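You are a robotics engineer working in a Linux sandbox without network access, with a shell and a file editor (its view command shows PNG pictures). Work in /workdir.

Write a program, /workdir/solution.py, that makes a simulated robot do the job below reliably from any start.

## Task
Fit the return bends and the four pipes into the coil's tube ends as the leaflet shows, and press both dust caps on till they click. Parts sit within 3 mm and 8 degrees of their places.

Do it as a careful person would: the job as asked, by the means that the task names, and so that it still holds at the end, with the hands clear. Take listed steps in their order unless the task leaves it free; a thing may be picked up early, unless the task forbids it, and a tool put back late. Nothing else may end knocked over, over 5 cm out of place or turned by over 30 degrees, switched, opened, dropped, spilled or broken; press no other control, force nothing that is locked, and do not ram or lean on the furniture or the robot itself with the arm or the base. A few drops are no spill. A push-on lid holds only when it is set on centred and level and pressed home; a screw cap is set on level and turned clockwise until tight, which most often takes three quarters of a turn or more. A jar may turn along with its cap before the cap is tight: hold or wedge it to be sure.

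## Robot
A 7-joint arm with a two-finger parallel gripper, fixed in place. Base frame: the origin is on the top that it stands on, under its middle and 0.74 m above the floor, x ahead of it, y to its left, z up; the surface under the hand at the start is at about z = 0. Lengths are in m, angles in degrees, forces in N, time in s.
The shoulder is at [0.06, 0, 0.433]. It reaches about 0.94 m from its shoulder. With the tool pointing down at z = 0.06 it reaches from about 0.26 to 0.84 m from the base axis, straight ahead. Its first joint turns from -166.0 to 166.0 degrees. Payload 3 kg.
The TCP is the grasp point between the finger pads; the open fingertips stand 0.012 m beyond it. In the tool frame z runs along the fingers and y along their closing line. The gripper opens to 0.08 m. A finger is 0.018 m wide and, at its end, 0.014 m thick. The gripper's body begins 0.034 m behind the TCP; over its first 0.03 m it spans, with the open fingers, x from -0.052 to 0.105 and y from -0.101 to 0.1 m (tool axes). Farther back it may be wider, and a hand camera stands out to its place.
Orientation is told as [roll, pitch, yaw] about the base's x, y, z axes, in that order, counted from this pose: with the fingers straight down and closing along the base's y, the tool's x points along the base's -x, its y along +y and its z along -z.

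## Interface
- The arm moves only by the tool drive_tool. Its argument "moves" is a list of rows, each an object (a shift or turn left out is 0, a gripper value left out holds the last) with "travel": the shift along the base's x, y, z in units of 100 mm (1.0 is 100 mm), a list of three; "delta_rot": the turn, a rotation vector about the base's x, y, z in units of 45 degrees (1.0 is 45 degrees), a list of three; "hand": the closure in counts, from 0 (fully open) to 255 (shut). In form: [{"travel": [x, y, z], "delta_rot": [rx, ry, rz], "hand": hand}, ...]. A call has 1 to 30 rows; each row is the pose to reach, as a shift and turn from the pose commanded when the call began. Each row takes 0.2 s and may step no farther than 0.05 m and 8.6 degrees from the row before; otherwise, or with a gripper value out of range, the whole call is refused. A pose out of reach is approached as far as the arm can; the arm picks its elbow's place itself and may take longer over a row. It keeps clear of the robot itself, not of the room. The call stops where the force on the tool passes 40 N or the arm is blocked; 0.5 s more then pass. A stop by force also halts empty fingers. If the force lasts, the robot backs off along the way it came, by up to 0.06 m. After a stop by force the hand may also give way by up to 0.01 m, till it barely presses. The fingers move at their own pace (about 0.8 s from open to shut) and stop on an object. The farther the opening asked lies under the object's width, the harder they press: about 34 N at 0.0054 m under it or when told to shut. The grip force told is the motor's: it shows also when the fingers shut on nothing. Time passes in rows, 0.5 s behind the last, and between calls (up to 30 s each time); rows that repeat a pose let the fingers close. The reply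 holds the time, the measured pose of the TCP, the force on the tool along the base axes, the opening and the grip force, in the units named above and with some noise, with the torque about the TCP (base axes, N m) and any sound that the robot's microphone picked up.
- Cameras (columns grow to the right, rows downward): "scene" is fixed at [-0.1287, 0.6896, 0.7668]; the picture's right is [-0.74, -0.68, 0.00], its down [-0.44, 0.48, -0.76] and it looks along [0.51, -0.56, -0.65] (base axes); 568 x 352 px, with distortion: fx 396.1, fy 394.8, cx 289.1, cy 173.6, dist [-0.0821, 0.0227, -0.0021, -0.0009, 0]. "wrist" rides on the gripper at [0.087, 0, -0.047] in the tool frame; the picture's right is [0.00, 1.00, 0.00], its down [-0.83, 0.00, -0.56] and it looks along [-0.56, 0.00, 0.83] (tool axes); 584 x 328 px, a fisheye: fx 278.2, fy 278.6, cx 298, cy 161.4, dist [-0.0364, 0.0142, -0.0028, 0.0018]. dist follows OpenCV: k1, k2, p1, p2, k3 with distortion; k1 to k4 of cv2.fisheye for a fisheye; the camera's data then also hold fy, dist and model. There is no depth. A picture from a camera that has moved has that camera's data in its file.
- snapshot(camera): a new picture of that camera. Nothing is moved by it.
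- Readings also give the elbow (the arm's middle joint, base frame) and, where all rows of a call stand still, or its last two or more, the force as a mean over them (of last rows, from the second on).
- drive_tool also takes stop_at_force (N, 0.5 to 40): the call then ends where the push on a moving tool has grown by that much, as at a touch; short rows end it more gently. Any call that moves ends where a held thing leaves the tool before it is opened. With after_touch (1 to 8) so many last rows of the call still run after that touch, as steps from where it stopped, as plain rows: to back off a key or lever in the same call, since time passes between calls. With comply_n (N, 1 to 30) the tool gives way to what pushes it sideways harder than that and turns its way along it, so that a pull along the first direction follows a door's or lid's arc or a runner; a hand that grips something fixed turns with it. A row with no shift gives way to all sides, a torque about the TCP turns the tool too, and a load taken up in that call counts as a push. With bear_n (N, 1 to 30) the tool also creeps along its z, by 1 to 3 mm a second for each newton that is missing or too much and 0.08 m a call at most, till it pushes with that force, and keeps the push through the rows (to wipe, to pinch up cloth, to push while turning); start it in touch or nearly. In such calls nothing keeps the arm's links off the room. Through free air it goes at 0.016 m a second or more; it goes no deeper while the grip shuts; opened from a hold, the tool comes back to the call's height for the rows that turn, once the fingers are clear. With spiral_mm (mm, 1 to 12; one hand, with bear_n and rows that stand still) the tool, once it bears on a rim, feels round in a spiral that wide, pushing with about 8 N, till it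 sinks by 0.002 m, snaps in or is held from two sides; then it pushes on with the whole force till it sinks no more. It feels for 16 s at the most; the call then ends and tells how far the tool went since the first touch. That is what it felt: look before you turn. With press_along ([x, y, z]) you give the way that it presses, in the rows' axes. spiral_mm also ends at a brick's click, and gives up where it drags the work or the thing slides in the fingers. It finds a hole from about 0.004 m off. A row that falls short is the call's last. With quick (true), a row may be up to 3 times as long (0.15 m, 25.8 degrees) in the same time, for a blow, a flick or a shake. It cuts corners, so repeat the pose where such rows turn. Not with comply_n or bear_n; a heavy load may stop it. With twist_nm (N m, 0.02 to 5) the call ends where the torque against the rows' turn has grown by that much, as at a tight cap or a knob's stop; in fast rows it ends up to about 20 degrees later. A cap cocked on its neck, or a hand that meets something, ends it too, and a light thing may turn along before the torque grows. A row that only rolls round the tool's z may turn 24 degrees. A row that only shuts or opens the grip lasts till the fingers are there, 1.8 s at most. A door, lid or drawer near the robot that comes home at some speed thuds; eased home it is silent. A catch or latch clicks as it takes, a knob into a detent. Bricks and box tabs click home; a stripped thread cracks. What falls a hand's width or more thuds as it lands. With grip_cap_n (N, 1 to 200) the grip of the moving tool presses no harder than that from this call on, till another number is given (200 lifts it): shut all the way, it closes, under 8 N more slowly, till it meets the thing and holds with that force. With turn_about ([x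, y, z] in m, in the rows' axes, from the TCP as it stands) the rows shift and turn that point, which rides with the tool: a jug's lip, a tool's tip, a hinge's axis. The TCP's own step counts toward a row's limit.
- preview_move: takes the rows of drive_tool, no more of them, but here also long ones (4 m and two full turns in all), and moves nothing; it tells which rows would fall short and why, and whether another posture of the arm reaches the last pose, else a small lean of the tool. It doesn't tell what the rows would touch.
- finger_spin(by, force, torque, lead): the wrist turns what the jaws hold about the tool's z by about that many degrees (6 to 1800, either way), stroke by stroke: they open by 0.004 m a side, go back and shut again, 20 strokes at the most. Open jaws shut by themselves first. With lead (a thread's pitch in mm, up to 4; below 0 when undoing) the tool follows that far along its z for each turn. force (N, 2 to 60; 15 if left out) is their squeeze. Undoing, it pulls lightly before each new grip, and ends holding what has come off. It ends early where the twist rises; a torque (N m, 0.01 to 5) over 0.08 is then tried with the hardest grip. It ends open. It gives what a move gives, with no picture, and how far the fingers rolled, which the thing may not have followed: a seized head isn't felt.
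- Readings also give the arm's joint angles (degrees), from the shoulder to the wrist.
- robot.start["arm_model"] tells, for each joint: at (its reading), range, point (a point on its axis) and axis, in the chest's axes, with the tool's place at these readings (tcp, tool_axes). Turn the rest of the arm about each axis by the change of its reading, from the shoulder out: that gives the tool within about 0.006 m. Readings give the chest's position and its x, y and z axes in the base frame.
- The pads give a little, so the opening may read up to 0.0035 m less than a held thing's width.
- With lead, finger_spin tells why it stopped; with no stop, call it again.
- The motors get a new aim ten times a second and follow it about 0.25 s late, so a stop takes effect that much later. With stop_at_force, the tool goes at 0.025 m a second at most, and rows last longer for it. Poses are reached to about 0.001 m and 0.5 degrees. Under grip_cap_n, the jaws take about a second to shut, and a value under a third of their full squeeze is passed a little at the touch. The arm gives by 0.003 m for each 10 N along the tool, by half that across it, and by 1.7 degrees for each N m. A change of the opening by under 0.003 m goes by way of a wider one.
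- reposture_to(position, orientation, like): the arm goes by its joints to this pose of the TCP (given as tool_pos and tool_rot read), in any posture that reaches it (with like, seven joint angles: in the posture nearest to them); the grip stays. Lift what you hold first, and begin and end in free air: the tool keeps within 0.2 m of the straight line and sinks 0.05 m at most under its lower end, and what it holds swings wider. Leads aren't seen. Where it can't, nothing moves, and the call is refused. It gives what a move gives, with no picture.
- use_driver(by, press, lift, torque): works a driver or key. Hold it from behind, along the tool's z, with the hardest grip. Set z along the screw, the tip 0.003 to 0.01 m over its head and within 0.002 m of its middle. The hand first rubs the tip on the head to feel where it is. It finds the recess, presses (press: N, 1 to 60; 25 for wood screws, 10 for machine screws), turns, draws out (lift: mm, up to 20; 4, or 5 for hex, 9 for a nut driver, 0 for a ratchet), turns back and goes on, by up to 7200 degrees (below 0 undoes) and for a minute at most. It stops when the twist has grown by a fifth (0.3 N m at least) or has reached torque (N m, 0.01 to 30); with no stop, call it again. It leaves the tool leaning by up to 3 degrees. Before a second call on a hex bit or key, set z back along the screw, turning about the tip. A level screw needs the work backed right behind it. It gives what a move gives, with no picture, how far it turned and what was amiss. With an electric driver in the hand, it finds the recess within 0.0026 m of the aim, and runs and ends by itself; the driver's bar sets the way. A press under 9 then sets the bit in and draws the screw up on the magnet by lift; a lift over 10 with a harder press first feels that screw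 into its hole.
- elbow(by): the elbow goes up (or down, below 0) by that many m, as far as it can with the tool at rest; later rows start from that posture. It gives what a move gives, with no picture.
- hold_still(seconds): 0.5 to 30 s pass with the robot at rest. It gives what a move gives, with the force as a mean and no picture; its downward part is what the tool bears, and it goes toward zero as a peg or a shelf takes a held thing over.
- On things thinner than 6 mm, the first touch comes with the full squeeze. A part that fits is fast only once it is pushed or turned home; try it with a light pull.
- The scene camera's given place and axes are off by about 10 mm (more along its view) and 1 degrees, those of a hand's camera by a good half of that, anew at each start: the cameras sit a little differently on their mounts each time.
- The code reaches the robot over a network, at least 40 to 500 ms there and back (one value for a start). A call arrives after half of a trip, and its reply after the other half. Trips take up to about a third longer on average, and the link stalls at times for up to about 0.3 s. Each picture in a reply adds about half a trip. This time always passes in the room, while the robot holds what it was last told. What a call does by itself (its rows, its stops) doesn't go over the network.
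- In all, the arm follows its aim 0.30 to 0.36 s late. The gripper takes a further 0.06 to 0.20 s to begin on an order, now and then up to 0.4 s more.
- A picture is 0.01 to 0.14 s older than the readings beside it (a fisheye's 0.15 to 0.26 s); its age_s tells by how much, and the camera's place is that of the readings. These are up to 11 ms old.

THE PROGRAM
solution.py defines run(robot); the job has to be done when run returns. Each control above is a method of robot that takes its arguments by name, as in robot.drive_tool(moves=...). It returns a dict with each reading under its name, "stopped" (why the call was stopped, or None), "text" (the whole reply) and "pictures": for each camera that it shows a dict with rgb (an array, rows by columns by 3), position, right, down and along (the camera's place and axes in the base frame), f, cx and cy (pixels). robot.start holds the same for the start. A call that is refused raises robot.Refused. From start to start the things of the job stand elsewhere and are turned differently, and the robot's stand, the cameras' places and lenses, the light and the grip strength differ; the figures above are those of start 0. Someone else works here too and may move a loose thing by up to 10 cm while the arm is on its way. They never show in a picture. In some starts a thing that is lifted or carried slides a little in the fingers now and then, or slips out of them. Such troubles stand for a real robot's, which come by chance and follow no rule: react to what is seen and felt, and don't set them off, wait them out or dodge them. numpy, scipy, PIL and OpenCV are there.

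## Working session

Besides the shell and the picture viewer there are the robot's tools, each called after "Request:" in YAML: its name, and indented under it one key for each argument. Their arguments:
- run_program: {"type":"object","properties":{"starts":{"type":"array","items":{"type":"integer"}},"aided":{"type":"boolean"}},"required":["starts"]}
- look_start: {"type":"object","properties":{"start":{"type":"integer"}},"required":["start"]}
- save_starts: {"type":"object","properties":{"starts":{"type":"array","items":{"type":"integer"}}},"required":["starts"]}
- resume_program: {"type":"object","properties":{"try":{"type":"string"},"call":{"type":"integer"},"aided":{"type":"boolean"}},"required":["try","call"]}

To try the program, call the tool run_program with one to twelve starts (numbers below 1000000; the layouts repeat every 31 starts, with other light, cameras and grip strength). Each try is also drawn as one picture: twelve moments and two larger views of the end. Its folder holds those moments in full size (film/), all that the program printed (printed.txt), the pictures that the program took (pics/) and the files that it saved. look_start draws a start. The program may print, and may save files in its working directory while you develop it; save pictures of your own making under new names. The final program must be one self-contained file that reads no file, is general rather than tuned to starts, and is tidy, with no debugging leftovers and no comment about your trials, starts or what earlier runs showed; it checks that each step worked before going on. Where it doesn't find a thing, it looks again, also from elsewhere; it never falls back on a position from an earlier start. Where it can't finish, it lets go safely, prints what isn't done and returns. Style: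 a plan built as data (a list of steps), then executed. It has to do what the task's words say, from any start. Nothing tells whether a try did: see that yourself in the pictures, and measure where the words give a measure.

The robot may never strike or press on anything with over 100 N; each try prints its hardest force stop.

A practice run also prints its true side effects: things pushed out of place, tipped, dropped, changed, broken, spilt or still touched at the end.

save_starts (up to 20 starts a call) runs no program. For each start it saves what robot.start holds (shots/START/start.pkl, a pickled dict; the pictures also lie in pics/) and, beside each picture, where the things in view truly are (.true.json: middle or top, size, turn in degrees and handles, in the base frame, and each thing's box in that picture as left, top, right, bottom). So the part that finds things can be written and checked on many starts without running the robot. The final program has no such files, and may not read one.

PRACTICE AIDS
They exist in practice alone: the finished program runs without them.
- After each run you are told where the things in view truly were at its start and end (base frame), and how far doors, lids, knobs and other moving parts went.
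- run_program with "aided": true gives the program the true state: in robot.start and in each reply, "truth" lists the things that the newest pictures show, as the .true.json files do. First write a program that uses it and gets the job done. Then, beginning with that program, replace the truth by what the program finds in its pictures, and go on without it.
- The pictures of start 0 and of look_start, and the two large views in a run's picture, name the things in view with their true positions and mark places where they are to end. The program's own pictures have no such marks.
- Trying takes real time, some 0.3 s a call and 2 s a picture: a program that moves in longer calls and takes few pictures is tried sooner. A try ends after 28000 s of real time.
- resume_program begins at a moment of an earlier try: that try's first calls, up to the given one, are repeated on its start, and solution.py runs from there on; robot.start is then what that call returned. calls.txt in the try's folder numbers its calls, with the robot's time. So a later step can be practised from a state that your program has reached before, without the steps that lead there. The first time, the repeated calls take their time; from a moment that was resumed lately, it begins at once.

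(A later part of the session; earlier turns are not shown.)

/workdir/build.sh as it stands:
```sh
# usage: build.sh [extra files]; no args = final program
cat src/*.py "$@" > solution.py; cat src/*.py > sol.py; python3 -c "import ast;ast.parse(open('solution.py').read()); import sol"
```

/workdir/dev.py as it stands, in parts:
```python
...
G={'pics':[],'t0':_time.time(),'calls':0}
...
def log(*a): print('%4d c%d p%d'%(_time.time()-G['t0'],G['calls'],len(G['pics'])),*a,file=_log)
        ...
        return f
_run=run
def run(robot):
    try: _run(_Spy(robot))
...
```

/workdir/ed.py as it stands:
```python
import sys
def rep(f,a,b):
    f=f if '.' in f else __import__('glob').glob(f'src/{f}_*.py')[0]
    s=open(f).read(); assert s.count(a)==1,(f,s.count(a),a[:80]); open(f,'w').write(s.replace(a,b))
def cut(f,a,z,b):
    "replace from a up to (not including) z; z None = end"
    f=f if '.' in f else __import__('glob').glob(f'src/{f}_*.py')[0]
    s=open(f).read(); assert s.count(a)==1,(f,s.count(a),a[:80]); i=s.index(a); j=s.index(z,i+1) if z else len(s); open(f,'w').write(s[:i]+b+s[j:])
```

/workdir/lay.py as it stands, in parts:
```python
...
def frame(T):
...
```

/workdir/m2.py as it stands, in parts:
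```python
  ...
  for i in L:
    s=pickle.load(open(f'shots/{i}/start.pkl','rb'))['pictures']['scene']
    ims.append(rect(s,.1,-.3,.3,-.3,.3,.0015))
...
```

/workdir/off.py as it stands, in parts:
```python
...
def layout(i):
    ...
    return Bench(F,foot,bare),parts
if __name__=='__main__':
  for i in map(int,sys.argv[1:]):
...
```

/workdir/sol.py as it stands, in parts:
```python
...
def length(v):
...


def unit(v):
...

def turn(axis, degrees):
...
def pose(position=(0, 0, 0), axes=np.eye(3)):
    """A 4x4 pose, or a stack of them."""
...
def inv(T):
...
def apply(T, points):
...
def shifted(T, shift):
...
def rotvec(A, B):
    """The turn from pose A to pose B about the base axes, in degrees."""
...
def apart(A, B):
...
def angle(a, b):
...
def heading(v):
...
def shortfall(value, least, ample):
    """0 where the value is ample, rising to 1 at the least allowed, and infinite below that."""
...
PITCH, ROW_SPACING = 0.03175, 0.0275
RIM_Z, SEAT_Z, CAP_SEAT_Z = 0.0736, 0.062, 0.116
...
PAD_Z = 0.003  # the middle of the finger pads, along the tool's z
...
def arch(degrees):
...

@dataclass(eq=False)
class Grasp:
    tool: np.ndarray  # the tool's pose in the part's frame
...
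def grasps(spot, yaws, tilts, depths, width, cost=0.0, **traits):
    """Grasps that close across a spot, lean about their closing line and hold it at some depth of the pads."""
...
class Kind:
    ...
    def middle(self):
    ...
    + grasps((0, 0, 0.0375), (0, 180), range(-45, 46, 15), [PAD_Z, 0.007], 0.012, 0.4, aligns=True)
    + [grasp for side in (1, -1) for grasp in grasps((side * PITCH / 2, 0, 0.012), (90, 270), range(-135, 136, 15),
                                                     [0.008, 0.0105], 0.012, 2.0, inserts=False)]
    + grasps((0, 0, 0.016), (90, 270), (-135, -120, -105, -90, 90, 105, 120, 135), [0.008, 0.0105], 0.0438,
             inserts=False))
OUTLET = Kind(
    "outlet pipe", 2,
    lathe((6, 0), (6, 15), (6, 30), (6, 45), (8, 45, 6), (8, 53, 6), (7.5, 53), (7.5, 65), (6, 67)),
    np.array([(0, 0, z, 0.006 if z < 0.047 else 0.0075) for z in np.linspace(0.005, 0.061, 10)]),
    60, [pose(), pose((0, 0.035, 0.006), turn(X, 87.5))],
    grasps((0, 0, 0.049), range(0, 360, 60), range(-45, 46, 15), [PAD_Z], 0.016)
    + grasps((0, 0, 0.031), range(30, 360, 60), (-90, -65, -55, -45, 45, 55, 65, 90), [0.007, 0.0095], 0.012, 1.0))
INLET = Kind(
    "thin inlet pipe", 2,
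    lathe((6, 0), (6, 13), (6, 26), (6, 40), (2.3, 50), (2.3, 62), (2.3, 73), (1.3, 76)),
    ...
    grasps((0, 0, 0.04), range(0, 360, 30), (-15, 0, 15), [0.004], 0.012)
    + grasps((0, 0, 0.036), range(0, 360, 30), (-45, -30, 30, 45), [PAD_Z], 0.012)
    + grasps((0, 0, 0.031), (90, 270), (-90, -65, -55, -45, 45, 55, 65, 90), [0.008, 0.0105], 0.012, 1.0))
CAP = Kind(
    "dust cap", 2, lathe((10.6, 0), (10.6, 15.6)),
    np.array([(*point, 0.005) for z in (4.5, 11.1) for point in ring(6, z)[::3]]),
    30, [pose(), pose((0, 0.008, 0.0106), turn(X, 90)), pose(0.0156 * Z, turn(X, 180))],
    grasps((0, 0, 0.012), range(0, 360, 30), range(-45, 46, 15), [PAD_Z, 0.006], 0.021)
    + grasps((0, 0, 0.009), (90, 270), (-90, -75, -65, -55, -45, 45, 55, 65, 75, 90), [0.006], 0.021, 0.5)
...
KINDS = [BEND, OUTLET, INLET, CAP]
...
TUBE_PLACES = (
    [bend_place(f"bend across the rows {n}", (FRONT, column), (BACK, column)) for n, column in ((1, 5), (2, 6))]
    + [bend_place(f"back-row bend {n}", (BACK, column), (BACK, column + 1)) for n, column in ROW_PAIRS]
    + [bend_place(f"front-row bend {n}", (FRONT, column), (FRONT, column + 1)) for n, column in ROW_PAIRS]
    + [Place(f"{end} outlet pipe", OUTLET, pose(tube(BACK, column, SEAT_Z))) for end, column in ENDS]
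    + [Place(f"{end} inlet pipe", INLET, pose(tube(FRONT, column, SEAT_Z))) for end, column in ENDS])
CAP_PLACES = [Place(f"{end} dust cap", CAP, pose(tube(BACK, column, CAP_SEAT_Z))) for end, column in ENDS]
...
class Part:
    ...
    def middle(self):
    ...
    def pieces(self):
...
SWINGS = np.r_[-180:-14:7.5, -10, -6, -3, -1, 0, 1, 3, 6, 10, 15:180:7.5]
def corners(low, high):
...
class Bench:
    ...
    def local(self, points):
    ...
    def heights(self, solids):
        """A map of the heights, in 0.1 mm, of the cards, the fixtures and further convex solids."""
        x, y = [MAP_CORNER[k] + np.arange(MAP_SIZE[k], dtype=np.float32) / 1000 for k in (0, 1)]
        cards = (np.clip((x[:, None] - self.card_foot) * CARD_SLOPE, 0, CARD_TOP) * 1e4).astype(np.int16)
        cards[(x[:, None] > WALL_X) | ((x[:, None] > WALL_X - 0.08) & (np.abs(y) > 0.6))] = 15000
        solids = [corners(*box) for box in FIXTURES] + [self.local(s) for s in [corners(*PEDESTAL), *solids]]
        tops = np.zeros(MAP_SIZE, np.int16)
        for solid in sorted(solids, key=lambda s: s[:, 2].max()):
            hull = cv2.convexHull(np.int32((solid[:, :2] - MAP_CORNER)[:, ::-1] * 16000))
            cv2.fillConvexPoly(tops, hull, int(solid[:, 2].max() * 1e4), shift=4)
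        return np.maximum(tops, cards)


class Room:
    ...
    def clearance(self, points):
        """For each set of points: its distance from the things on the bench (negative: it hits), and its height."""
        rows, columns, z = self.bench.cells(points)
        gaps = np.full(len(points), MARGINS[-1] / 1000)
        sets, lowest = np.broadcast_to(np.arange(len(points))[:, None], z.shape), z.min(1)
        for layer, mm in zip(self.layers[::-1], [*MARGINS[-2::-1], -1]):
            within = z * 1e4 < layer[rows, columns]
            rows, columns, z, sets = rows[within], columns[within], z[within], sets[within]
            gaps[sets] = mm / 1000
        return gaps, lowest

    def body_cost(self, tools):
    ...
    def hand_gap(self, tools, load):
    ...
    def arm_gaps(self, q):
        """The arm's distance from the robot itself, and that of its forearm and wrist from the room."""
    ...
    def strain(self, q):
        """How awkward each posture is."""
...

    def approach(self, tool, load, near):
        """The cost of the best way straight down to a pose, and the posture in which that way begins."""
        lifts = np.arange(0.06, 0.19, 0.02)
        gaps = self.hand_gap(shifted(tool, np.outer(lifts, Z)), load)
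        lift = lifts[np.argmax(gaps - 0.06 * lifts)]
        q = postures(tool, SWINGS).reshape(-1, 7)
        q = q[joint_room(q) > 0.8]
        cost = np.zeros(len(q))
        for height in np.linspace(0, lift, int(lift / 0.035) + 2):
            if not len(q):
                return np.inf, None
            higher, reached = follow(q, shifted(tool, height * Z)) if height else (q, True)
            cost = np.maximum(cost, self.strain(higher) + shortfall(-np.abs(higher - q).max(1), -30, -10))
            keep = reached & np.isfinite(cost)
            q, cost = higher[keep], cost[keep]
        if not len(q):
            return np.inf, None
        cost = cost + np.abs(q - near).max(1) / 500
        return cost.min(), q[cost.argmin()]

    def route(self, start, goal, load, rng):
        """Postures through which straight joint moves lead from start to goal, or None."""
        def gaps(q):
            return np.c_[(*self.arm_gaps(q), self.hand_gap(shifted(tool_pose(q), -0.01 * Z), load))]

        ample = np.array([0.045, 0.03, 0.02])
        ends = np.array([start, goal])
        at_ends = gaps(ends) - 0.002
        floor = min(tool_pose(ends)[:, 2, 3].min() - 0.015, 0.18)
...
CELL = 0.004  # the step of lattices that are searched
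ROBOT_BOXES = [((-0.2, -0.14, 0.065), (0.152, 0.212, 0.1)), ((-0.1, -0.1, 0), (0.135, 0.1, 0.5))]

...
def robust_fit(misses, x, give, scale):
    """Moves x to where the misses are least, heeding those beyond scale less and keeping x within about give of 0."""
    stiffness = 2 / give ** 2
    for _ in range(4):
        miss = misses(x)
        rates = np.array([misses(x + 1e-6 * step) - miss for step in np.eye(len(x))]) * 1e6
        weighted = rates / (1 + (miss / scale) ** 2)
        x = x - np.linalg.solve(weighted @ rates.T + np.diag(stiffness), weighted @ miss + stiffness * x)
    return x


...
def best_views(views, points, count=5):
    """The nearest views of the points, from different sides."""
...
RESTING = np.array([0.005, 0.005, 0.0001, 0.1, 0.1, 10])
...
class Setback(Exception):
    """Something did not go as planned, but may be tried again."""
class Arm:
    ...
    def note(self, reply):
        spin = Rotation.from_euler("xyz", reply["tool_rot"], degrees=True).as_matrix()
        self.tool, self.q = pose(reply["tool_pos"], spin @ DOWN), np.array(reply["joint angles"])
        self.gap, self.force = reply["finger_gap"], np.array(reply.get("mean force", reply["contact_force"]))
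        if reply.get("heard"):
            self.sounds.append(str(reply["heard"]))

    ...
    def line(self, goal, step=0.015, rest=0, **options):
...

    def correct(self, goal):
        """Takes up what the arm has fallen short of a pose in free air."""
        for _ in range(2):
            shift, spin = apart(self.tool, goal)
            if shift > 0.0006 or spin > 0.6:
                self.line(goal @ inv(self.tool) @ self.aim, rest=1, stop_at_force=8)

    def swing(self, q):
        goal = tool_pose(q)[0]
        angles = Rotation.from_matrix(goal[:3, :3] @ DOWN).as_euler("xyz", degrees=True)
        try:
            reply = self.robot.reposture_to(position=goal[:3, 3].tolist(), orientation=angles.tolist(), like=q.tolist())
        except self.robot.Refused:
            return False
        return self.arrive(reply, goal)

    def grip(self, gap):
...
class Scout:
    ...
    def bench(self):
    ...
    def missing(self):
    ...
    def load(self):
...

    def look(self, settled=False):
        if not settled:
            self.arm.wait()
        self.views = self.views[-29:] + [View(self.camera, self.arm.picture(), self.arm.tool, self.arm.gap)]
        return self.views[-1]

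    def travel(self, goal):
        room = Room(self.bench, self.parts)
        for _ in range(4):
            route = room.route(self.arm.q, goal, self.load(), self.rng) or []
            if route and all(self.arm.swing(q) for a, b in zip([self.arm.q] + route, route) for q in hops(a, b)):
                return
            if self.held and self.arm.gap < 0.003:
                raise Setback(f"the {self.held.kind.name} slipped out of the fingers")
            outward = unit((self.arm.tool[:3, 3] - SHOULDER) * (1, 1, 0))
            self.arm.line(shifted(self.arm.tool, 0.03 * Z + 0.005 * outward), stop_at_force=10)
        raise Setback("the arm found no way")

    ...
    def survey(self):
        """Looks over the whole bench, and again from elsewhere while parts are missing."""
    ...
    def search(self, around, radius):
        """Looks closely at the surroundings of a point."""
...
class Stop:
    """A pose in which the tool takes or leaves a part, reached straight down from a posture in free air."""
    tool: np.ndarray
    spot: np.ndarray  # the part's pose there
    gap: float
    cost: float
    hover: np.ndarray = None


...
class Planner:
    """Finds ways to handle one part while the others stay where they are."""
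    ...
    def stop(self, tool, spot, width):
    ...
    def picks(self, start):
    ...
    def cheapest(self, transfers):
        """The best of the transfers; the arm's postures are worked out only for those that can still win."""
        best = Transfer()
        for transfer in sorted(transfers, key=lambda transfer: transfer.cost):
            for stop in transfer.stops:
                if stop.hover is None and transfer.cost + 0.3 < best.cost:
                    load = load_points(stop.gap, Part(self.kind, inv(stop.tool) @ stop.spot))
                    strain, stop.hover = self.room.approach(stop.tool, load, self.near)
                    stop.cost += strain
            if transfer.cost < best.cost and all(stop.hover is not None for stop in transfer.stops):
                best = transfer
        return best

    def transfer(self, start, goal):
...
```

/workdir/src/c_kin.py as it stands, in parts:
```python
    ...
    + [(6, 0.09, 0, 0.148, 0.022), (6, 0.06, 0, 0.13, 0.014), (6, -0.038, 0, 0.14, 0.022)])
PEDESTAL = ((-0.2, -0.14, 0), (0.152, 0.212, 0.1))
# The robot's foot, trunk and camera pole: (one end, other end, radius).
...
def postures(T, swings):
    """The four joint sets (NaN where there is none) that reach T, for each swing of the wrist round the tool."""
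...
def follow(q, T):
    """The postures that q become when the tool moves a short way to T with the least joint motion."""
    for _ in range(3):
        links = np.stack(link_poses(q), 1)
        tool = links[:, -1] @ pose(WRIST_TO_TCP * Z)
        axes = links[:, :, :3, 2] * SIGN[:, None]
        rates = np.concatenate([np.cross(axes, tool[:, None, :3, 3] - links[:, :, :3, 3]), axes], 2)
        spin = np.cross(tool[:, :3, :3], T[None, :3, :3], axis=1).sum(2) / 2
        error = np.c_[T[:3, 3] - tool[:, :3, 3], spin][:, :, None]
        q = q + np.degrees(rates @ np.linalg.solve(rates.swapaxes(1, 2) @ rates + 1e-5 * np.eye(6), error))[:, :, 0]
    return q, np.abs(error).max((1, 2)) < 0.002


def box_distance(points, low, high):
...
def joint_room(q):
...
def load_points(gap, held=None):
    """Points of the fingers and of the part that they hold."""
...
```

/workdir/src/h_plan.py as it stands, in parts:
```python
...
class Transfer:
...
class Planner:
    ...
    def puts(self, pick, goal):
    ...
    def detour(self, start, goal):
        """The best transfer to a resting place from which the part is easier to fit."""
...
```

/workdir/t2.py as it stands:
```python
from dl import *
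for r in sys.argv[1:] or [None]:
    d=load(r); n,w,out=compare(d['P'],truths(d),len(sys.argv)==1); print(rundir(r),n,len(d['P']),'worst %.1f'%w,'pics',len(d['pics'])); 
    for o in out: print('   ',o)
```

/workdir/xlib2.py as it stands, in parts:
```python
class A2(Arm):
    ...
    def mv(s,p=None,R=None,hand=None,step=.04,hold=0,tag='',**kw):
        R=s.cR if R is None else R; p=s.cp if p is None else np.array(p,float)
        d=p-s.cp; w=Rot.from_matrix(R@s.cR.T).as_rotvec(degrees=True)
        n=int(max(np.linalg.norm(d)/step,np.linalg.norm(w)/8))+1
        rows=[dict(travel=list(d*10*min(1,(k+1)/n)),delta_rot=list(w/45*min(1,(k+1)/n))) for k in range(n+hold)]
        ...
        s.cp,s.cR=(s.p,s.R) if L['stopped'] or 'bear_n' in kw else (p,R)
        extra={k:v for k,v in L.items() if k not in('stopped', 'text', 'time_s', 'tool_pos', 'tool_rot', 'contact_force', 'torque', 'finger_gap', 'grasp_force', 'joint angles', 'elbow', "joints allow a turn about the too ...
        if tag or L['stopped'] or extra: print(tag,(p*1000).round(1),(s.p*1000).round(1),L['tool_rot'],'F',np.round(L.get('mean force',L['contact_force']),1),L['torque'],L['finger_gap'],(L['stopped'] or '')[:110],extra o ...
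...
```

```bash
cd /workdir && export OMP_NUM_THREADS=1; (python3 off.py $(seq 1 2 30) > o1.txt & python3 off.py $(seq 2 2 30) > o2.txt; wait); sort -n o1.txt o2.txt | tr -s ' '
```

```text
1 14s 0.7 1.0 1.3 0.6 1.3 10.7([ 0.03 -0.25] t66 r0.29 s3.1 6.2 1.3) 1.5 inf([-0.08 -0.12] t89 r0.22 detour inf) 3.4 1.9 0.8 0.3 4.6 0.7 1.0 0.2
2 16s 0.8 1.1 1.3 3.8 9.8([-0.04 -0.43] t0 r0.18 s4.7 5.0 0.1) 1.7 0.7 inf([-0.17 0.04] t0 r0.40 detour 25.2) 3.0 2.1 1.6 0.6 3.5 1.1 2.0 0.3
3 18s 0.9 1.7 5.6 1.2 0.6 0.6 2.0 inf([-0.2 0.14] t0 r0.35 detour 25.2) 3.8 1.9 1.2 0.3 4.2 0.7 0.9 -
4 16s 0.7 4.6 2.2 1.2 0.9 0.9 2.2 inf([0.05 0.24] t89 r0.57 detour inf) 3.2 2.1 1.1 0.4 4.7 0.8 1.2 1.0
5 17s 1.1 1.3 1.5 1.5 0.8 0.9 2.3 inf([-0.09 -0.17] t0 r0.16 detour inf) 2.7 1.9 1.0 0.4 4.1 0.8 4.6 1.1
6 17s 0.7 2.2 5.8 2.9 2.2 0.8 1.1 inf([0.11 0.34] t0 r0.78 detour 28.9) 2.9 5.5 1.6 0.4 3.1 1.0 0.7 0.3
7 15s 0.7 1.8 4.4 5.1 0.9 0.9 3.3 inf([-0.05 -0.02] t0 r0.31 detour inf) 3.0 2.2 1.2 0.4 5.5 1.2 1.1 2.2
8 20s 1.4 3.7 0.8 2.5 2.6 1.3 2.2 inf([0.13 0.17] t0 r0.43 detour 25.5) 3.6 inf([-0.08 -0.23] t89 r0.24 detour 45.6) 0.7 0.3 5.4 1.0 0.8 0.2
9 14s 1.4 3.9 3.5 9.5([-0.1 0.15] t0 r0.17 s1.6 6.8 1.1) 1.2 6.3([-0.1 0.41] t0 r0.21 s1.8 3.3 1.2) 0.5 inf([0.08 0.47] t0 r0.39 detour 25.8) 3.8 inf([-0.09 0.09] t89 r0.22 detour inf) 0.4 1.1 1.9 4.1 1.7 2.2
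10 19s 2.2 3.6 1.9 5.3 1.6 1.2 2.6 inf([-0.11 -0.32] t0 r0.30 detour 25.7) 4.0 inf([ 0.06 -0.24] t89 r0.35 detour inf) 0.7 0.3 5.4 1.0 4.1 inf([-0.14 0.07] t0 r0.15 detour inf)
11 11s 3.6 10.5([-0.09 -0.32] t0 r0.13 s2.6 7.8 0.1) 1.1 0.9 1.1 0.6 1.1 inf([-0.08 -0.23] t89 r0.18 detour inf) 2.9 2.2 1.6 0.6 3.5 1.1 1.7 0.3
12 12s 2.1 0.9 6.4([-0.05 -0.23] t15 r0.20 s2.9 3.4 0.2) 7.7([0.08 0.47] t0 r0.83 s3.6 3.0 1.1) 0.6 7.3([-0.08 0.27] t89 r0.60 s3.1 2.9 1.4) 1.3 inf([ 0.17 -0.23] t0 r0.42 detour 25.8) 3.1 inf([0.07 0.1 ] t89 r0.51 detour 15.0) 0.8 0.5 5.3 0.9 0.7 0.3
13 13s 1.0 1.1 3.5 0.8 1.2 1.3 0.8 inf([0.08 0.08] t89 r0.36 detour 17.2) 3.8 inf([-0.12 0.15] t0 r0.16 detour inf) 0.4 1.1 1.9 4.1 0.4 1.1
14 13s 4.8 3.9 2.8 3.0 0.8 0.7 3.5 inf([-0.05 -0.12] t0 r0.16 detour inf) inf([ 0.09 -0.18] t89 r0.28 detour inf) - 1.6 0.4 9.4([ 0.05 -0.38] t0 r0.30 s0.4 0.1 9.0) 0.8 4.6 0.3
15 18s 0.6 1.3 7.6([-0.06 0.09] t15 r0.24 s3.0 4.3 0.3) 0.9 1.3 1.2 0.5 inf([-0.12 0.25] t0 r0.12 detour inf) 6.0 3.6 0.4 1.1 1.9 4.1 0.5 1.6
16 19s 1.4 5.5 0.8 2.1 1.3 0.7 2.9 inf([-0.12 0.28] t0 r0.41 detour 25.2) 3.8 2.0 0.9 0.3 4.3 0.8 0.8 0.2
17 16s 0.8 3.4 2.5 1.8 0.9 0.6 2.5 inf([ 0.09 -0.14] t0 r0.33 detour 25.9) 2.8 inf([-0.06 -0.2 ] t15 r0.16 detour inf) 1.2 0.4 5.5 1.2 3.2 0.5
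18 15s 0.6 1.5 1.0 1.0 2.1 8.3([-0.03 0.41] t0 r0.23 s5.1 3.0 0.2) 4.4 inf([-0.23 0.08] t0 r0.32 detour 25.3) 6.3([0.01 0.24] t0 r0.31 s2.8 1.9 1.6) 2.9 0.3 inf([ 0.1 -0.38] t0 r0.86 detour inf) 2.1 inf([ 0.05 -0.38] t0 r0.85 detour inf) 1.2 0.2
19 14s 1.1 5.5 0.9 1.2 0.6 0.6 1.8 inf([ 0.17 -0.45] t0 r0.49 detour 25.7) 2.9 - 1.2 0.3 4.2 0.7 1.8 5.4
20 17s 3.3 2.9 5.4 1.5 0.6 0.7 1.1 inf([ 0.13 -0.15] t0 r0.62 detour 25.8) 3.7 3.2 1.3 1.2 1.9 3.7 0.3 0.9
21 19s 2.4 6.3([-0.06 -0.07] t15 r0.37 s0.7 5.1 0.5) 0.7 0.8 1.9 1.2 0.6 inf([-0.12 -0.4 ] t0 r0.66 detour 25.4) 4.4 2.9 0.4 1.1 1.9 4.1 0.7 1.0
22 14s 0.9 4.4 1.6 0.8 0.7 0.7 1.2 inf([ 0.04 -0.01] t0 r0.51 detour inf) 3.1 1.9 0.5 inf([0.1 0.38] t0 r0.87 detour inf) 2.2 inf([0.05 0.38] t0 r0.85 detour inf) 3.1 1.0
23 17s 0.6 2.0 1.2 6.8([-0.18 0.09] t0 r0.15 s1.6 4.7 0.5) 1.3 3.8 1.2 inf([0.09 0.04] t0 r0.38 detour 26.2) 3.6 2.8 0.3 1.3 1.9 4.5 0.2 3.2
24 14s 1.2 3.6 1.0 0.7 0.8 1.0 0.9 inf([-0.08 0.05] t0 r0.43 detour 26.8) 3.7 inf([0.09 0.09] t89 r0.55 detour inf) 1.6 0.4 3.1 1.0 0.9 0.3
25 15s 0.9 1.6 1.9 1.8 0.6 0.8 1.9 inf([ 0.15 -0.18] t0 r0.41 detour 25.4) 3.3 2.0 1.2 0.3 4.2 0.7 2.6 -
26 16s 0.8 8.5([-0.11 -0.34] t0 r0.13 s2.7 5.6 0.1) 3.2 1.0 1.0 0.9 1.1 inf([-0.07 0.4 ] t0 r0.77 detour 25.8) 2.8 2.1 1.6 0.4 3.1 1.0 0.8 inf([-0.11 -0.13] t0 r0.25 detour inf)
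27 13s 0.8 1.5 1.6 2.0 3.4 0.8 1.0 inf([ 0.09 -0.05] t89 r0.44 detour inf) 3.0 2.1 1.6 0.4 3.1 1.0 0.8 0.3
28 16s 7.6([-0.06 -0.17] t15 r0.22 s4.5 2.9 0.2) 4.2 4.3 0.8 0.9 0.7 1.5 inf([-0.15 0.43] t0 r0.70 detour 25.2) 3.4 2.0 0.8 0.3 4.6 0.7 1.2 0.6
29 19s 0.6 5.2 0.5 0.7 1.4 1.4 0.7 inf([0.03 0.42] t0 r0.32 detour 26.1) 4.5 inf([ 0.08 -0.15] t89 r0.51 detour 39.1) 0.4 1.1 1.9 4.1 5.9 1.1
30 14s 4.2 1.7 1.9 1.5 0.8 1.1 2.1 inf([-0.07 0.03] t89 r0.33 detour 44.1) 2.9 - 1.3 0.4 4.7 0.8 1.1 0.3
```

```bash
cd /workdir && python3 - <<'E'
import pickle,numpy as np
S=[pickle.load(open(f'shots/{i}/start.pkl','rb')) for i in range(31)]
c=np.array([s['chest position'] for s in S]); print(c.min(0),c.max(0))
p=np.array([[j['point'] for j in s['arm_model']['joints']][1] for s in S]) if 'joints' in S[0]['arm_model'] else print(S[0]['arm_model'].keys())
if p is not None: print(p.min(0),p.max(0))
from ed import *
rep('b','''@dataclass(eq=False)
class Kind:''','''def pinches():
    """Grasps round the outside of a lying bend, from a leg's end to the arch."""
    flat = pose(axes=turn(X, -90))
    return [Grasp(flat @ grasp.tool, grasp.width, grasp.cost, inserts=False)
            for side in (1, -1)
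            for yaw, x, z, width in ((60, 0.0015, 0.0165, 0.052), (45, 0.0032, 0.0187, 0.053),
                                     (30, 0.0055, 0.0205, 0.052), (0, 0.007, 0.022, 0.044))
            for grasp in grasps((side * x, -z, 0), (-side * yaw, 180 - side * yaw), range(-45, 46, 15),
                                [0.008, 0.0105], width, 2.0)]


@dataclass(eq=False)
class Kind:''')
rep('b','''    + [grasp for side in (1, -1) for grasp in grasps((side * PITCH / 2, 0, 0.012), (90, 270), range(-135, 136, 15),
                                                     [0.008, 0.0105], 0.012, 2.0, inserts=False)]
    + grasps((0, 0, 0.016), (90, 270), (-135, -120, -105, -90, 90, 105, 120, 135), [0.008, 0.0105], 0.0438,
             inserts=False))''','''    + grasps((0.015, 0, 0.031), (0, 180), range(-30, 31, 15), [0.005], 0.012, 1.5)
    + grasps((-0.015, 0, 0.031), (0, 180), range(-30, 31, 15), [0.005], 0.012, 1.5)
    + [grasp for side in (1, -1) for grasp in grasps((side * PITCH / 2, 0, 0.012), (90, 270), range(-135, 136, 15),
                                                     [0.008, 0.0105], 0.012, 2.0, inserts=False)]
    + grasps((0, 0, 0.016), (90, 270), (-135, -120, -105, -90, 90, 105, 120, 135), [0.008, 0.0105], 0.0438,
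             inserts=False)
    + pinches())''')
rep('b','''    grasps((0, 0, 0.049), range(0, 360, 60), range(-45, 46, 15), [PAD_Z], 0.016)
''','''    grasps((0, 0, 0.049), range(0, 360, 60), range(-45, 46, 15), [PAD_Z], 0.016)
    + grasps((0, 0, 0.06), range(0, 360, 60), (-55, -45, -35, 35, 45, 55), [0.007], 0.016, 1.0)
    + grasps((0, 0, 0.062), range(30, 360, 60), (-55, -45, -35, 35, 45, 55), [0.008], 0.015, 2.0)
''')
rep('b','(-45, -30, 30, 45), [PAD_Z], 0.012)','(-45, -30, 30, 45), [PAD_Z, 0.008], 0.012)')
rep('c','PEDESTAL = ((-0.2, -0.14, 0), (0.152, 0.212, 0.1))','PEDESTAL = ((-0.2, -0.14, 0.066), (0.152, 0.212, 0.1))')
rep('e','ROBOT_BOXES = [((-0.2, -0.14, 0.065), (0.152, 0.212, 0.1)), ','ROBOT_BOXES = [PEDESTAL, ')
rep('d','[self.local(s) for s in [corners(*PEDESTAL), *solids]]','[self.local(solid) for solid in solids]')
rep('d','''        return gaps, lowest
''','''        return np.minimum(gaps, box_distance(points, *PEDESTAL).min(1) - 0.002), lowest
''')
cut('d','    def approach(self','    def route(self','''    def way_out(self, tool, load, upright):
        """The straight shift that takes the hand from a pose into free air, or None."""
        up, lifts = unit(Z - tool[2, 1] * tool[:3, 1]), np.arange(0.015, 0.19, 0.015)
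        for way in (Z,) if upright else (up, unit(up - tool[:3, 2]), -tool[:3, 2]):
            gaps = self.hand_gap(shifted(tool, np.outer(lifts, way)), load)
            merit = np.where(np.minimum.accumulate(gaps) >= 0, gaps - 0.06 * lifts, -1) - (lifts * way[2] < 0.055)
            if merit.max() > 0:
                return lifts[merit.argmax()] * way
        return None

    def approach(self, tool, way_out, near):
        """The strain of the best straight move to a pose, and the posture in which that move begins."""
        q = postures(tool, SWINGS).reshape(-1, 7)
        q = q[joint_room(q) > 0.8]
        cost = np.zeros(len(q))
        for share in np.linspace(0, 1, int(length(way_out) / 0.035) + 2):
            if not len(q):
                return np.inf, None
            higher, reached = follow(q, shifted(tool, share * way_out)) if share else (q, True)
            cost = np.maximum(cost, self.strain(higher) + shortfall(-np.abs(higher - q).max(1), -30, -10))
            keep = reached & np.isfinite(cost)
            q, cost = higher[keep], cost[keep]
        if not len(q):
            return np.inf, None
        cost = cost + np.abs(q - near).max(1) / 500
        return cost.min(), q[cost.argmin()]

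''')
rep('h','''                    strain, stop.hover = self.room.approach(stop.tool, load, self.near)
''','''                    way = self.room.way_out(stop.tool, load, stop.spot[2, 3] > 0.004 and stop.spot[2, 2] > 0.99)
                    strain, stop.hover = (np.inf, None) if way is None else self.room.approach(stop.tool, way, self.near)
''')
rep('h','reached straight down from','reached in a straight line from')
rep('c','    for _ in range(3):\n        links = np.stack','    for _ in range(4):\n        links = np.stack')
E
sh build.sh; cat > why.py <<'E'
from off import *
def why(i,x,y,src=None):
    b,parts=layout(i); near=np.array([0,0,0,130,0,50,0.])
    if src: d=load(src); b,parts=d['cam'].bench,d['P']
    p=min(parts,key=lambda p:length(b.local(p.middle)[:2]-(x,y)))
    pl=Planner(b,p.kind,[o for o in parts if o is not p and KINDS.index(o.kind)>=KINDS.index(p.kind)],near); pk=list(pl.picks(p.pose))
    best=pl.cheapest(pk); bi=pl.cheapest(t for t in pk if t.grasp.inserts)
    print(i,p.kind.name,p.middle.round(3),'z',p.pose[:3,2].round(2),'hand ok',len(pk),sum(t.grasp.inserts for t in pk),'best %.1f ins %.1f'%(best.cost,bi.cost),'|',*['%.0f'%pl.transfer(p.pose,b.frame@P.pose).cost for P in TUBE_PLACES+CAP_PLACES if P.kind is p.kind])
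    if not np.isfinite(best.cost):
        R=[]
        for t in pk:
            s=t.stops[0]; q=postures(s.tool,SWINGS).reshape(-1,7); q=q[np.isfinite(q).all(1)]
            if len(q):
                own,room=pl.room.arm_gaps(q); jr=joint_room(q); m=np.minimum(np.minimum(own-.012,room-.01)*500,jr-1); k=m.argmax()
                R.append((m[k].round(1),own[k].round(3),room[k].round(3),jr[k].round(1),q[k].round(),s.tool[:3,2].round(2),pl.room.way_out(s.tool,load_points(s.gap),False)))
        for r in sorted(R,key=lambda r:-r[0])[:2]: print('    ',*r)
if __name__=='__main__':
  for a in [(15,-.12,.25),(10,-.14,.07),(26,-.11,-.13),(13,-.12,.15),(5,-.09,-.17),(14,-.05,-.12,'11_14'),(17,-.06,-.2,'11_17'),(18,.1,-.38),(18,.05,-.38),(22,.1,.38),(22,.05,.38),(22,.04,-.01),(1,-.08,-.12),(11,-.08,-.23,'11_11'),(10,.06,-.24),(9,-.09,.09),(4,.05,.24),(14,.09,-.18,'11_14'),(28,-.03,.24,'11_28')]: why(*a)
E
python3 why.py
```

```text
[-2.000e-04 -2.000e-04  4.328e-01] [2.000e-04 1.000e-04 4.332e-01]
dict_keys(['at', 'range', 'point', 'axis', 'slides', 'tcp', 'tool_axes'])
15 return bend [0.18  0.004 0.023] z [0. 0. 1.] hand ok 11 11 best inf ins inf | inf inf inf inf inf inf inf inf inf inf
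     2.1 0.016 0.027 12.4 [-11.  51.  17. 143. 147. -21.  39.] [-0.5   0.01 -0.87] [0.    0.    0.075]
     0.3 0.013 0.07 3.0 [   2.   36.    5.  171.   21.    3. -194.] [-0.5   0.01 -0.87] [0.   0.   0.09]
10 dust cap [0.161 0.117 0.008] z [0. 0. 1.] hand ok 0 0 best inf ins inf | inf inf
26 dust cap [0.192 0.216 0.008] z [0. 0. 1.] hand ok 0 0 best inf ins inf | inf inf
13 return bend [ 0.182 -0.098  0.023] z [0. 0. 1.] hand ok 5 5 best inf ins inf | inf inf inf inf inf inf inf inf inf inf
     -3.9 0.004 0.025 12.2 [ -2.  39. -11. 162.  53.  15. -45.] [-0.46  0.2  -0.87] [0.    0.    0.105]
     -4.2 0.004 0.009 11.4 [-104.  -88.  132.  159.  103.   88.  -60.] [-0.46  0.2  -0.87] [0.    0.    0.105]
5 return bend [0.214 0.034 0.023] z [0. 0. 1.] hand ok 7 7 best inf ins inf | inf inf inf inf inf inf inf inf inf inf
     -3.2 0.006 0.075 0.6 [-54. -66. 142. 171. 140.  60. 118.] [ 0.  0. -1.] [0.   0.   0.06]
     -3.7 0.005 0.064 2.6 [-72. -55. 143. 169. 137.  47. 116.] [ 0.  0. -1.] [0.   0.   0.06]
14 return bend [0.2   0.076 0.031] z [0.02 0.02 1.  ] hand ok 0 0 best inf ins inf | inf inf inf inf inf inf inf inf inf inf
17 return bend [0.19  0.099 0.028] z [-0.19  0.08  0.98] hand ok 5 5 best inf ins inf | inf inf inf inf inf inf inf inf inf inf
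     -0.1 0.012 0.067 1.9 [ 27.  33.   9. 172.  14.  -4.  15.] [-0.32 -0.14 -0.94] [-0.0009  0.0062  0.0597]
     -0.3 0.011 0.068 0.7 [   9.   36.   20.  173.   20.  -11. -164.] [-0.32 -0.01 -0.95] [0.0004 0.0032 0.0599]
18 outlet pipe [ 0.87  -0.304  0.042] z [0. 0. 1.] hand ok 112 112 best 8.0 ins 8.0 | 8 9
18 thin inlet pipe [ 0.834 -0.339  0.033] z [0. 0. 1.] hand ok 124 124 best 6.4 ins 6.4 | 7 7
22 outlet pipe [ 0.83  -0.4    0.042] z [0. 0. 1.] hand ok 112 112 best 9.1 ins 9.1 | 9 9
22 thin inlet pipe [ 0.83  -0.35   0.033] z [0. 0. 1.] hand ok 125 125 best 5.8 ins 5.8 | 6 6
22 return bend [ 0.439 -0.338  0.031] z [0. 0. 1.] hand ok 0 0 best inf ins inf | inf inf inf inf inf inf inf inf inf inf
1 return bend [ 0.282 -0.023  0.006] z [-0.99 -0.1   0.  ] hand ok 2 0 best 8.3 ins inf | inf inf inf inf inf inf inf inf inf inf
11 return bend [0.24  0.003 0.007] z [-0.89  0.46 -0.  ] hand ok 7 1 best 8.8 ins 12.1 | inf inf inf inf inf inf inf inf inf inf
10 return bend [ 0.358 -0.191  0.006] z [ 0.59 -0.81  0.  ] hand ok 2 0 best 4.2 ins inf | inf inf inf inf inf inf inf inf inf inf
9 return bend [ 0.213 -0.165  0.006] z [-0.97  0.22  0.  ] hand ok 0 0 best inf ins inf | inf inf inf inf inf inf inf inf inf inf
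4 return bend [0.354 0.493 0.006] z [0.5  0.87 0.  ] hand ok 0 0 best inf ins inf | inf inf inf inf inf inf inf inf inf inf
14 return bend [0.338 0.022 0.006] z [ 0.23 -0.97  0.  ] hand ok 6 0 best 4.8 ins inf | inf inf inf inf inf inf inf inf inf inf
28 return bend [0.573 0.192 0.011] z [ 0.53  0.78 -0.33] hand ok 32 4 best 2.7 ins 3.8 | inf inf inf 13 8 8 inf inf 8 7
```

```bash
cd /workdir
cat > src/i_job.py <<'E'


# ---------------------------------------------------------------- doing the job

SQUEEZE = 0.007  # how far under a part's width the fingers are told to shut
LEAD_IN = 0.018  # the last stretch of a part's way down
IN_HAND = np.array([0.002, 0.0002, 0.002, 1, 4, 1.5])  # how a part may move between the pads
IN_TUBE = np.array([0.001, 0.001, 0.003, 3, 3, 1])


class Fitter(Scout):
    """Takes parts and puts them in their places."""

    def __init__(self, robot):
        super().__init__(robot)
        self.grasp, self.lateness = None, {}

    def planner(self, kind, others):
        return Planner(self.bench, kind, others, self.arm.q)

    def occupant(self, place):
        return next((part for part in self.parts if part.place is place), None)

    def goal(self, place):
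        """Where a place is in the base frame; a cap's place goes with the top of its pipe."""
        goal = self.bench.frame @ place.pose
        for pipe in self.parts if place.kind is CAP else []:
            top = apply(pipe.pose, (CAP_SEAT_Z - SEAT_Z + 0.01) * Z)
            if pipe.kind is OUTLET and pipe.place and length(top - goal[:3, 3]) < 0.03:
                return shifted(goal, (top - goal[:3, 3]) * (1, 1, 0))
        return goal

    def urgency(self, part):
        """How hard the part would be to fit if it were left till the last of its kind."""
        if part not in self.lateness:
            last = max(k for k, place in enumerate(PLACES) if place.kind is part.kind)
            others = [Part(place.kind, self.goal(place)) for place in PLACES[:last]]
            others += [other for other in self.parts if KINDS.index(other.kind) > KINDS.index(part.kind)]
            self.lateness[part] = self.planner(part.kind, others).transfer(part.pose, self.goal(PLACES[last])).cost
        return 1.2 * min(self.lateness[part], 15)

    def choose(self, place):
        """The loose part to handle next for a place, and how."""
        planners = {part: self.planner(part.kind, self.others(part))
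                    for part in self.parts if part.kind is place.kind and not part.place}
        options = [(part, planner.transfer(part.pose, self.goal(place))) for part, planner in planners.items()]
        if not any(transfer.stops for _, transfer in options):
            options = [(part, planner.detour(part.pose, self.goal(place))) for part, planner in planners.items()]
        part, transfer = min(options, key=lambda option: option[1].cost - self.urgency(option[0]))
        if not transfer.stops:
            raise Setback(f"no {place.kind.name} can be grasped")
        return part, transfer

    def take(self, part, transfer):
        """Grasps a part and lifts it into free air."""
        arm, pick, grasp = self.arm, transfer.stops[0], transfer.grasp
        self.travel(pick.hover)
        arm.grip(pick.gap)
        view, hover = self.look(settled=True), arm.tool
        seen, match = refine(part, [view], self.others(part), RESTING)
        if match < 0.45 or apart(seen, part.pose)[0] > 0.004:
            self.parts.remove(part)
            self.search(part.middle, 0.14)
            raise Setback(f"the {part.kind.name} is not where it was")
        tool, part.pose = seen @ inv(part.pose) @ pick.tool, seen
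        if not arm.ease_to(tool, unit(hover[:3, 3] - tool[:3, 3]) * 0.025):
            arm.line(hover)
            raise Setback(f"the hand did not get to the {part.kind.name}")
        arm.grip(grasp.width - SQUEEZE)
        if abs(arm.gap - grasp.width + 0.001) > 0.0035:
            arm.grip(pick.gap)
            arm.line(hover)
            raise Setback(f"the fingers did not close on the {part.kind.name} as they should")
        self.parts.remove(part)
        offset = apply(inv(arm.tool), tool[:3, 3]) * (1, 0, 1)
        self.held, self.grasp = Part(part.kind, shifted(inv(grasp.tool), offset)), grasp
        arm.line(hover, stop_at_force=15)
        self.check_hold()

    def look_in_hand(self):
        """Measures how the part sits between the fingers. Tells whether that is much as it was."""
        view, before = self.look(), self.held.pose
        self.check_hold()
        carried = Part(self.held.kind, view.tool @ before)
        seen, match = refine(carried, [view], self.parts, IN_HAND, view.tool @ pose(PAD_Z * Z), (10, 6, 3, 2))
        self.held.pose = inv(view.tool) @ seen
        return np.less(apart(self.held.pose, before), (0.003, 4)).all()

    def carry(self, goal):
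        """Brings the held part over its goal. Gives the stop there."""
        for _ in range(4):
            planner = self.planner(self.held.kind, self.parts)
            hold = Transfer(Grasp(inv(self.held.pose), self.grasp.width, 0), surcharge=0)
            stops = planner.cheapest(planner.puts(hold, goal)).stops
            if not stops:
                raise Setback(f"the {self.held.kind.name} cannot be put there as it is held")
            self.travel(stops[0].hover)
            if self.look_in_hand():
                return stops[0]
        raise Setback(f"the {self.held.kind.name} keeps moving in the fingers")

    def put(self, goal, force):
        """Lowers the held part till it bears with that force at its goal, lets go and withdraws."""
        arm = self.arm
        for _ in range(3):
            stop = self.carry(goal)
            hover, tool = arm.tool, stop.spot @ inv(self.held.pose)
            if arm.ease_to(shifted(tool, LEAD_IN * Z), 0.01 * Z):
                arm.line(shifted(arm.aim, -(LEAD_IN + force / 4000) * Z), step=0.002, rest=1, stop_at_force=force)
            self.check_hold()
            if arm.tool[2, 3] - tool[2, 3] < 0.003:
                arm.line(arm.tool)
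                arm.grip(stop.gap)
                self.parts.append(Part(self.held.kind, stop.spot))
                self.held = None
                arm.line(shifted(arm.aim, (hover[2, 3] - tool[2, 3]) * Z), stop_at_force=15)
                return self.parts[-1]
            arm.line(shifted(arm.aim, (hover[2, 3] - arm.aim[2, 3]) * Z))
        raise Setback(f"the {self.held.kind.name} does not go down all the way")

    def seated(self, part, views):
        """Measures a fitted part. Tells whether it sits in its place."""
        views = best_views(views, apply(part.pose, part.kind.balls[:, :3]))
        part.pose, match = refine(part, views, self.others(part), IN_TUBE, part.pose)
        goal = self.goal(part.place)
        return match > 0.4 and apart(part.pose, goal)[0] < 0.0025 and angle(part.pose[:3, 2], Z) < 6.5

    def fit(self, place):
        """Gets a part into a place, whatever that takes."""
        for _ in range(8):
            if self.occupant(place):
                return
            try:
                self.try_fit(place)
            except Setback as setback:
                print(f"{place.name}: {setback}")
                self.recover()
        raise Setback("it did not work out")

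    def try_fit(self, place):
        if all(part.place for part in self.parts if part.kind is place.kind):
            self.survey()
            return
        part, transfer = self.choose(place)
        final = apart(transfer.goal, self.goal(place))[0] < 0.001
        self.take(part, transfer)
        part = self.put(transfer.goal, 10 if final else 3)
        part.place = place if final else None
        if final and not self.seated(part, [self.look()]):
            self.parts.remove(part)
            self.search(part.middle, 0.08)

    def recover(self):
        """Frees the hand after a setback."""
        if self.held:
            raise RuntimeError("held")


PLACES = TUBE_PLACES + CAP_PLACES
PLAN = ([("find the coil", Fitter.find_coil), ("measure the coil", Fitter.measure_coil),
         ("find the parts", Fitter.survey)]
        + [(f"fit the {place.name}", Fitter.fit, place) for place in TUBE_PLACES]
        + [(f"press on the {place.name}", Fitter.fit, place) for place in CAP_PLACES])


def run(robot):
    fitter = Fitter(robot)
    for name, action, *arguments in PLAN:
        action(fitter, *arguments)
E
python3 - <<'E'
from ed import *
cut('f','    def correct(self','    def swing','''    def ease_to(self, goal, offset):
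        """Moves gently to a pose by way of an offset from it, taking up what the arm falls short. Tells if it got there."""
        aim = shifted(goal, offset)
        for target in (aim, goal):
            if not self.line(aim, rest=1, stop_at_force=8):
                return False
            for _ in range(2):
                if np.greater(apart(self.tool, target), (0.0006, 0.6)).any():
                    self.line(target @ inv(self.tool) @ self.aim, rest=1, stop_at_force=8)
            aim = shifted(self.aim, -offset)
        return apart(self.tool, goal)[0] < 0.003

''')
rep('g','''            if self.held and self.arm.gap < 0.003:
                raise Setback(f"the {self.held.kind.name} slipped out of the fingers")
''','''            self.check_hold()
''')
rep('g','''    def look(self''','''    def check_hold(self):
        if self.held and self.arm.squeeze < 5:
            kind, self.held = self.held.kind, None
            raise Setback(f"the {kind.name} slipped out of the fingers")

    def look(self''')
rep('f','''        self.gap, self.force = reply["finger_gap"], np.array(reply.get("mean force", reply["contact_force"]))''','''        self.gap, self.squeeze = reply["finger_gap"], reply["grasp_force"]''')
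rep('dev.py','_run=run\n','''def _wrap(cls,name,post=None,pre=None):
    f=getattr(cls,name)
    def g(s,*a,**k):
        if pre: pre(s,*a)
        r=f(s,*a,**k)
        if post: post(s,r,*a)
        return r
    setattr(cls,name,g)
def _tr(kind,T):
    P=kind.pieces.reshape(-1,3); c=apply(T,(P.min(0)+P.max(0))/2)
    t=min([t for t in G['pics'][-1][3] or [] if t['name']==kind.name],key=lambda t:length(c-t['centre']),default=None)
    return '' if t is None else 'ERR %s yaw %.0f tilt %.0f/%d'%(((c-t['centre'])*1000).round(1),(heading(T[:3,0])-t['yaw']+90)%180-90,angle(T[:3,2],Z),t['tilt'])
def _d(A,B): D=inv(A)@B; return '%s %s'%((D[:3,3]*1000).round(1),rotvec(pose(),D).round(1))
_refine=refine
def refine(*a,**k):
    r=_refine(*a,**k); G['m']=r[1]; return r
def print(*a): log('>>',*a)
_wrap(Scout,'__init__',lambda s,r,*a:G.update(job=s))
_wrap(Room,'route',lambda s,r,a,b,*x:(r is None or len(r)>2) and log('!route',r and len(r),a.round(1).tolist(),b.round(1).tolist()))
_wrap(Scout,'search',lambda s,r,*a:log('search',*a,'missing',[k.name for k in s.missing()]))
_wrap(Fitter,'choose',lambda s,r,pl:log('==',pl.name,s.bench.local(r[0].middle).round(3),'t%.0f'%angle(r[0].pose[:3,2],Z),'cost %.1f'%r[1].surcharge,*['%.1f'%x.cost for x in r[1].stops],'w%.0f'%(r[1].grasp.width*1e3),(r[1].grasp.tool[:3,3]*1e3).round(),'tilt%.0f'%angle(r[1].grasp.tool[:3,2],-Z),'' if r[1].goal[2,3]>.05 else 'DETOUR %s'%s.bench.local(r[1].goal[:3,3]).round(2)))
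_wrap(Fitter,'look_in_hand',pre=lambda s:G.update(h=s.held.pose),post=lambda s,r:(G.setdefault('extra',[]).append((len(G['pics'])-1,s.held.kind.name,G['h'],s.held.pose,[(p.kind.name,p.pose) for p in s.parts])),log('  hand',_d(pose(PAD_Z*Z),s.held.pose@inv(G['h'])@pose(PAD_Z*Z)),'m%.2f'%G['m'],_tr(s.held.kind,s.arm.tool@s.held.pose))))
_wrap(Fitter,'seated',lambda s,r,p,v:(len(v)==1 or not r) and log('  seat',r,_d(pose(s.goal(p.place)[:3,3]),pose(p.pose[:3,3]))[:-11],'%.1f'%angle(p.pose[:3,2],Z),'m%.2f'%G['m'],_tr(p.kind,p.pose)))
_run=run
''')
E
sh build.sh dev.py; cat > last.sh <<'E'
# usage: last.sh [glob]
n=${1:-$(ls runs | tail -1 | cut -d_ -f1)}; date
for d in runs/$n*; do echo $d; cut -c1-${W:-230} $d/log.txt | tr -s ' ' | tr -d ',' | sed 's/\[ /[/g; s/ \]/]/g; s/; the commanded pose[^[]*//'; done
E
```

```text
(no output)
```

Request:
run_program:
  starts: [0]
  aided: true

```text
start 0: the program crashed; ended at 102 s after 58 calls; force stops 0; side effects: none; picture: runs/012_start0/film.png
truly, at the start (base frame, m): thin inlet pipe middle [0.35, 0.43, 0.044], turned -90.0 degrees; outlet pipe middle [0.4, 0.43, 0.039], turned -90.0 degrees; thin inlet pipe middle [0.35, -0.33, 0.044], turned -90.0 degrees; outlet pipe middle [0.4, -0.33, 0.039], turned -90.0 degrees; return bend middle [0.445, 0.182, 0.022], turned 167.0 degrees; return bend middle [0.248, -0.372, 0.022], turned -41.0 degrees; return bend middle [0.272, 0.425, 0.022], turned 19.0 degrees; return bend middle [0.418, -0.113, 0.022], turned 14.0 degrees; return bend middle [0.186, 0.33, 0.022], turned -67.0 degrees; return bend middle [0.34, -0.427, 0.022], turned 51.0 degrees; return bend middle [0.457, 0.044, 0.022], turned 36.0 degrees; return bend middle [0.469,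 -0.036, 0.022], turned -138.0 degrees; return bend middle [0.355, 0.139, 0.027], turned 21.0 degrees; return bend middle [0.404, -0.442, 0.022], turned -96.0 degrees; dust cap middle [0.41, 0.259, 0.008], turned -19.0 degrees; circuit chart middle [0.607, 0.324, 0.133], turned -92.0 degrees
truly, at the end (base frame, m): thin inlet pipe middle [0.35, 0.43, 0.044], turned -90.0 degrees; outlet pipe middle [0.4, 0.43, 0.039], turned -90.0 degrees; thin inlet pipe middle [0.35, -0.33, 0.044], turned -90.0 degrees; outlet pipe middle [0.4, -0.33, 0.039], turned -90.0 degrees; return bend middle [0.445, 0.182, 0.022], turned 167.0 degrees; return bend middle [0.248, -0.372, 0.022], turned -41.0 degrees; return bend middle [0.272, 0.425, 0.022], turned 19.0 degrees; return bend middle [0.418, -0.113, 0.022], turned 14.0 degrees; return bend middle [0.186, 0.33, 0.022], turned -67.0 degrees; return bend middle [0.34, -0.427, 0.022], turned 51.0 degrees; return bend middle [0.457, 0.044, 0.022], turned 36.0 degrees; return bend middle [0.469, -0.036, 0.022], turned -138.0 degrees; return bend middle [0.355, 0.139, 0.027], turned 21.0 degrees; return bend middle [0.404, -0.442, 0.022], turned -96.0 degrees; dust cap middle [0.41, 0.259, 0.008], turned -19.0 degrees; dust cap middle [0.145, -0.193, 0.008], turned 18.0 degrees
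", line 1519, in g
    if post: post(s,r,*a)
             ~~~~^^^^^^^^
  File "solution.py", line 1534, in <lambda>
    _wrap(Fitter,'choose',lambda s,r,pl:log('==',pl.name,s.bench.local(r[0].middle).round(3),'t%.0f'%angle(r[0].pose[:3,2],Z),'cost %.1f'%r[1].surcharge,*['%.1f'%x.cost for x in r[1].stops],'w%.0f'%(r[1].grasp.width*1e3),(r[1].grasp.tool[:3,3]*1e3).round(),'tilt%.0f'%angle(r[1].grasp.tool[:3,2],-Z),'' if r[1].goal[2,3]>.05 else 'DETOUR %s'%s.bench.local(r[1].goal[:3,3]).round(2)))
                                        ~~~^^^^^^^^^^^^^^^^^^^^^^^^^^^^^^^^^^^^^^^^^^^^^^^^^^^^^^^^^^^^^^^^^^^^^^^^^^^^^^^^^^^^^^^^^^^^^^^^^^^^^^^^^^^^^^^^^^^^^^^^^^^^^^^^^^^^^^^^^^^^^^^^^^^^^^^^^^^^^^^^^^^^^^^^^^^^^^^^^^^^^^^^^^^^^^^^^^^^^^^^^^^^^^^^^^^^^^^^^^^^^^^^^^^^^^^^^^^^^^^^^^^^^^^^^^^^^^^^^^^^^^^^^^^^^^^^^^^^^^^^^^^^^^^^^^^^^^^^^^^^^^^^^^^^^^^^^^^^^^^^^^^^^^^^^^^^^^^^^^^
  File "solution.py", line 1496, in log
    def log(*a): print('%4d c%d p%d'%(_time.time()-G['t0'],G['calls'],len(G['pics'])),*a,file=_log)
                 ~~~~~^^^^^^^^^^^^^^^^^^^^^^^^^^^^^^^^^^^^^^^^^^^^^^^^^^^^^^^^^^^^^^^^^^^^^^^^^^^^^
TypeError: print() got an unexpected keyword argument 'file'

During handling of the above exception, another exception occurred:

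Traceback (most recent call last):
  File "solution.py", line 1540, in run
    except Exception: log('!CRASH',_tb.format_exc()); raise
                      ~~~^^^^^^^^^^^^^^^^^^^^^^^^^^^
  File "solution.py", line 1496, in log
    def log(*a): print('%4d c%d p%d'%(_time.time()-G['t0'],G['calls'],len(G['pics'])),*a,file=_log)
                 ~~~~~^^^^^^^^^^^^^^^^^^^^^^^^^^^^^^^^^^^^^^^^^^^^^^^^^^^^^^^^^^^^^^^^^^^^^^^^^^^^^
TypeError: print() got an unexpected keyword argument 'file'

During handling of the above exception, another exception occurred:

Traceback (most recent call last):
  File "solution.py", line 1544, in run
    log('end cpu',round(_time.process_time()))
    ~~~^^^^^^^^^^^^^^^^^^^^^^^^^^^^^^^^^^^^^^^
  File "solution.py", line 1496, in log
    def log(*a): print('%4d c%d p%d'%(_time.time()-G['t0'],G['calls'],len(G['pics'])),*a,file=_log)
                 ~~~~~^^^^^^^^^^^^^^^^^^^^^^^^^^^^^^^^^^^^^^^^^^^^^^^^^^^^^^^^^^^^^^^^^^^^^^^^^^^^^
TypeError: print() got an unexpected keyword argument 'file'
```

```bash
cd /workdir && sh last.sh
```

```text
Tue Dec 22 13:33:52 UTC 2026
runs/012_start0
```

```bash
cd /workdir && python3 - <<'E'
from ed import *
rep('dev.py',"def log(*a): print(","_print=print\ndef log(*a): _print(")
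rep('dev.py',"log('!CRASH',_tb.format_exc()); raise","e=_tb.format_exc().splitlines(); log('!CRASH',*[l.split('line')[1] for l in e if 'File' in l and 'line' in l],e[-1]); _print('CRASH',e[-1])")
E
sh build.sh dev.py
```

```text
(no output)
```

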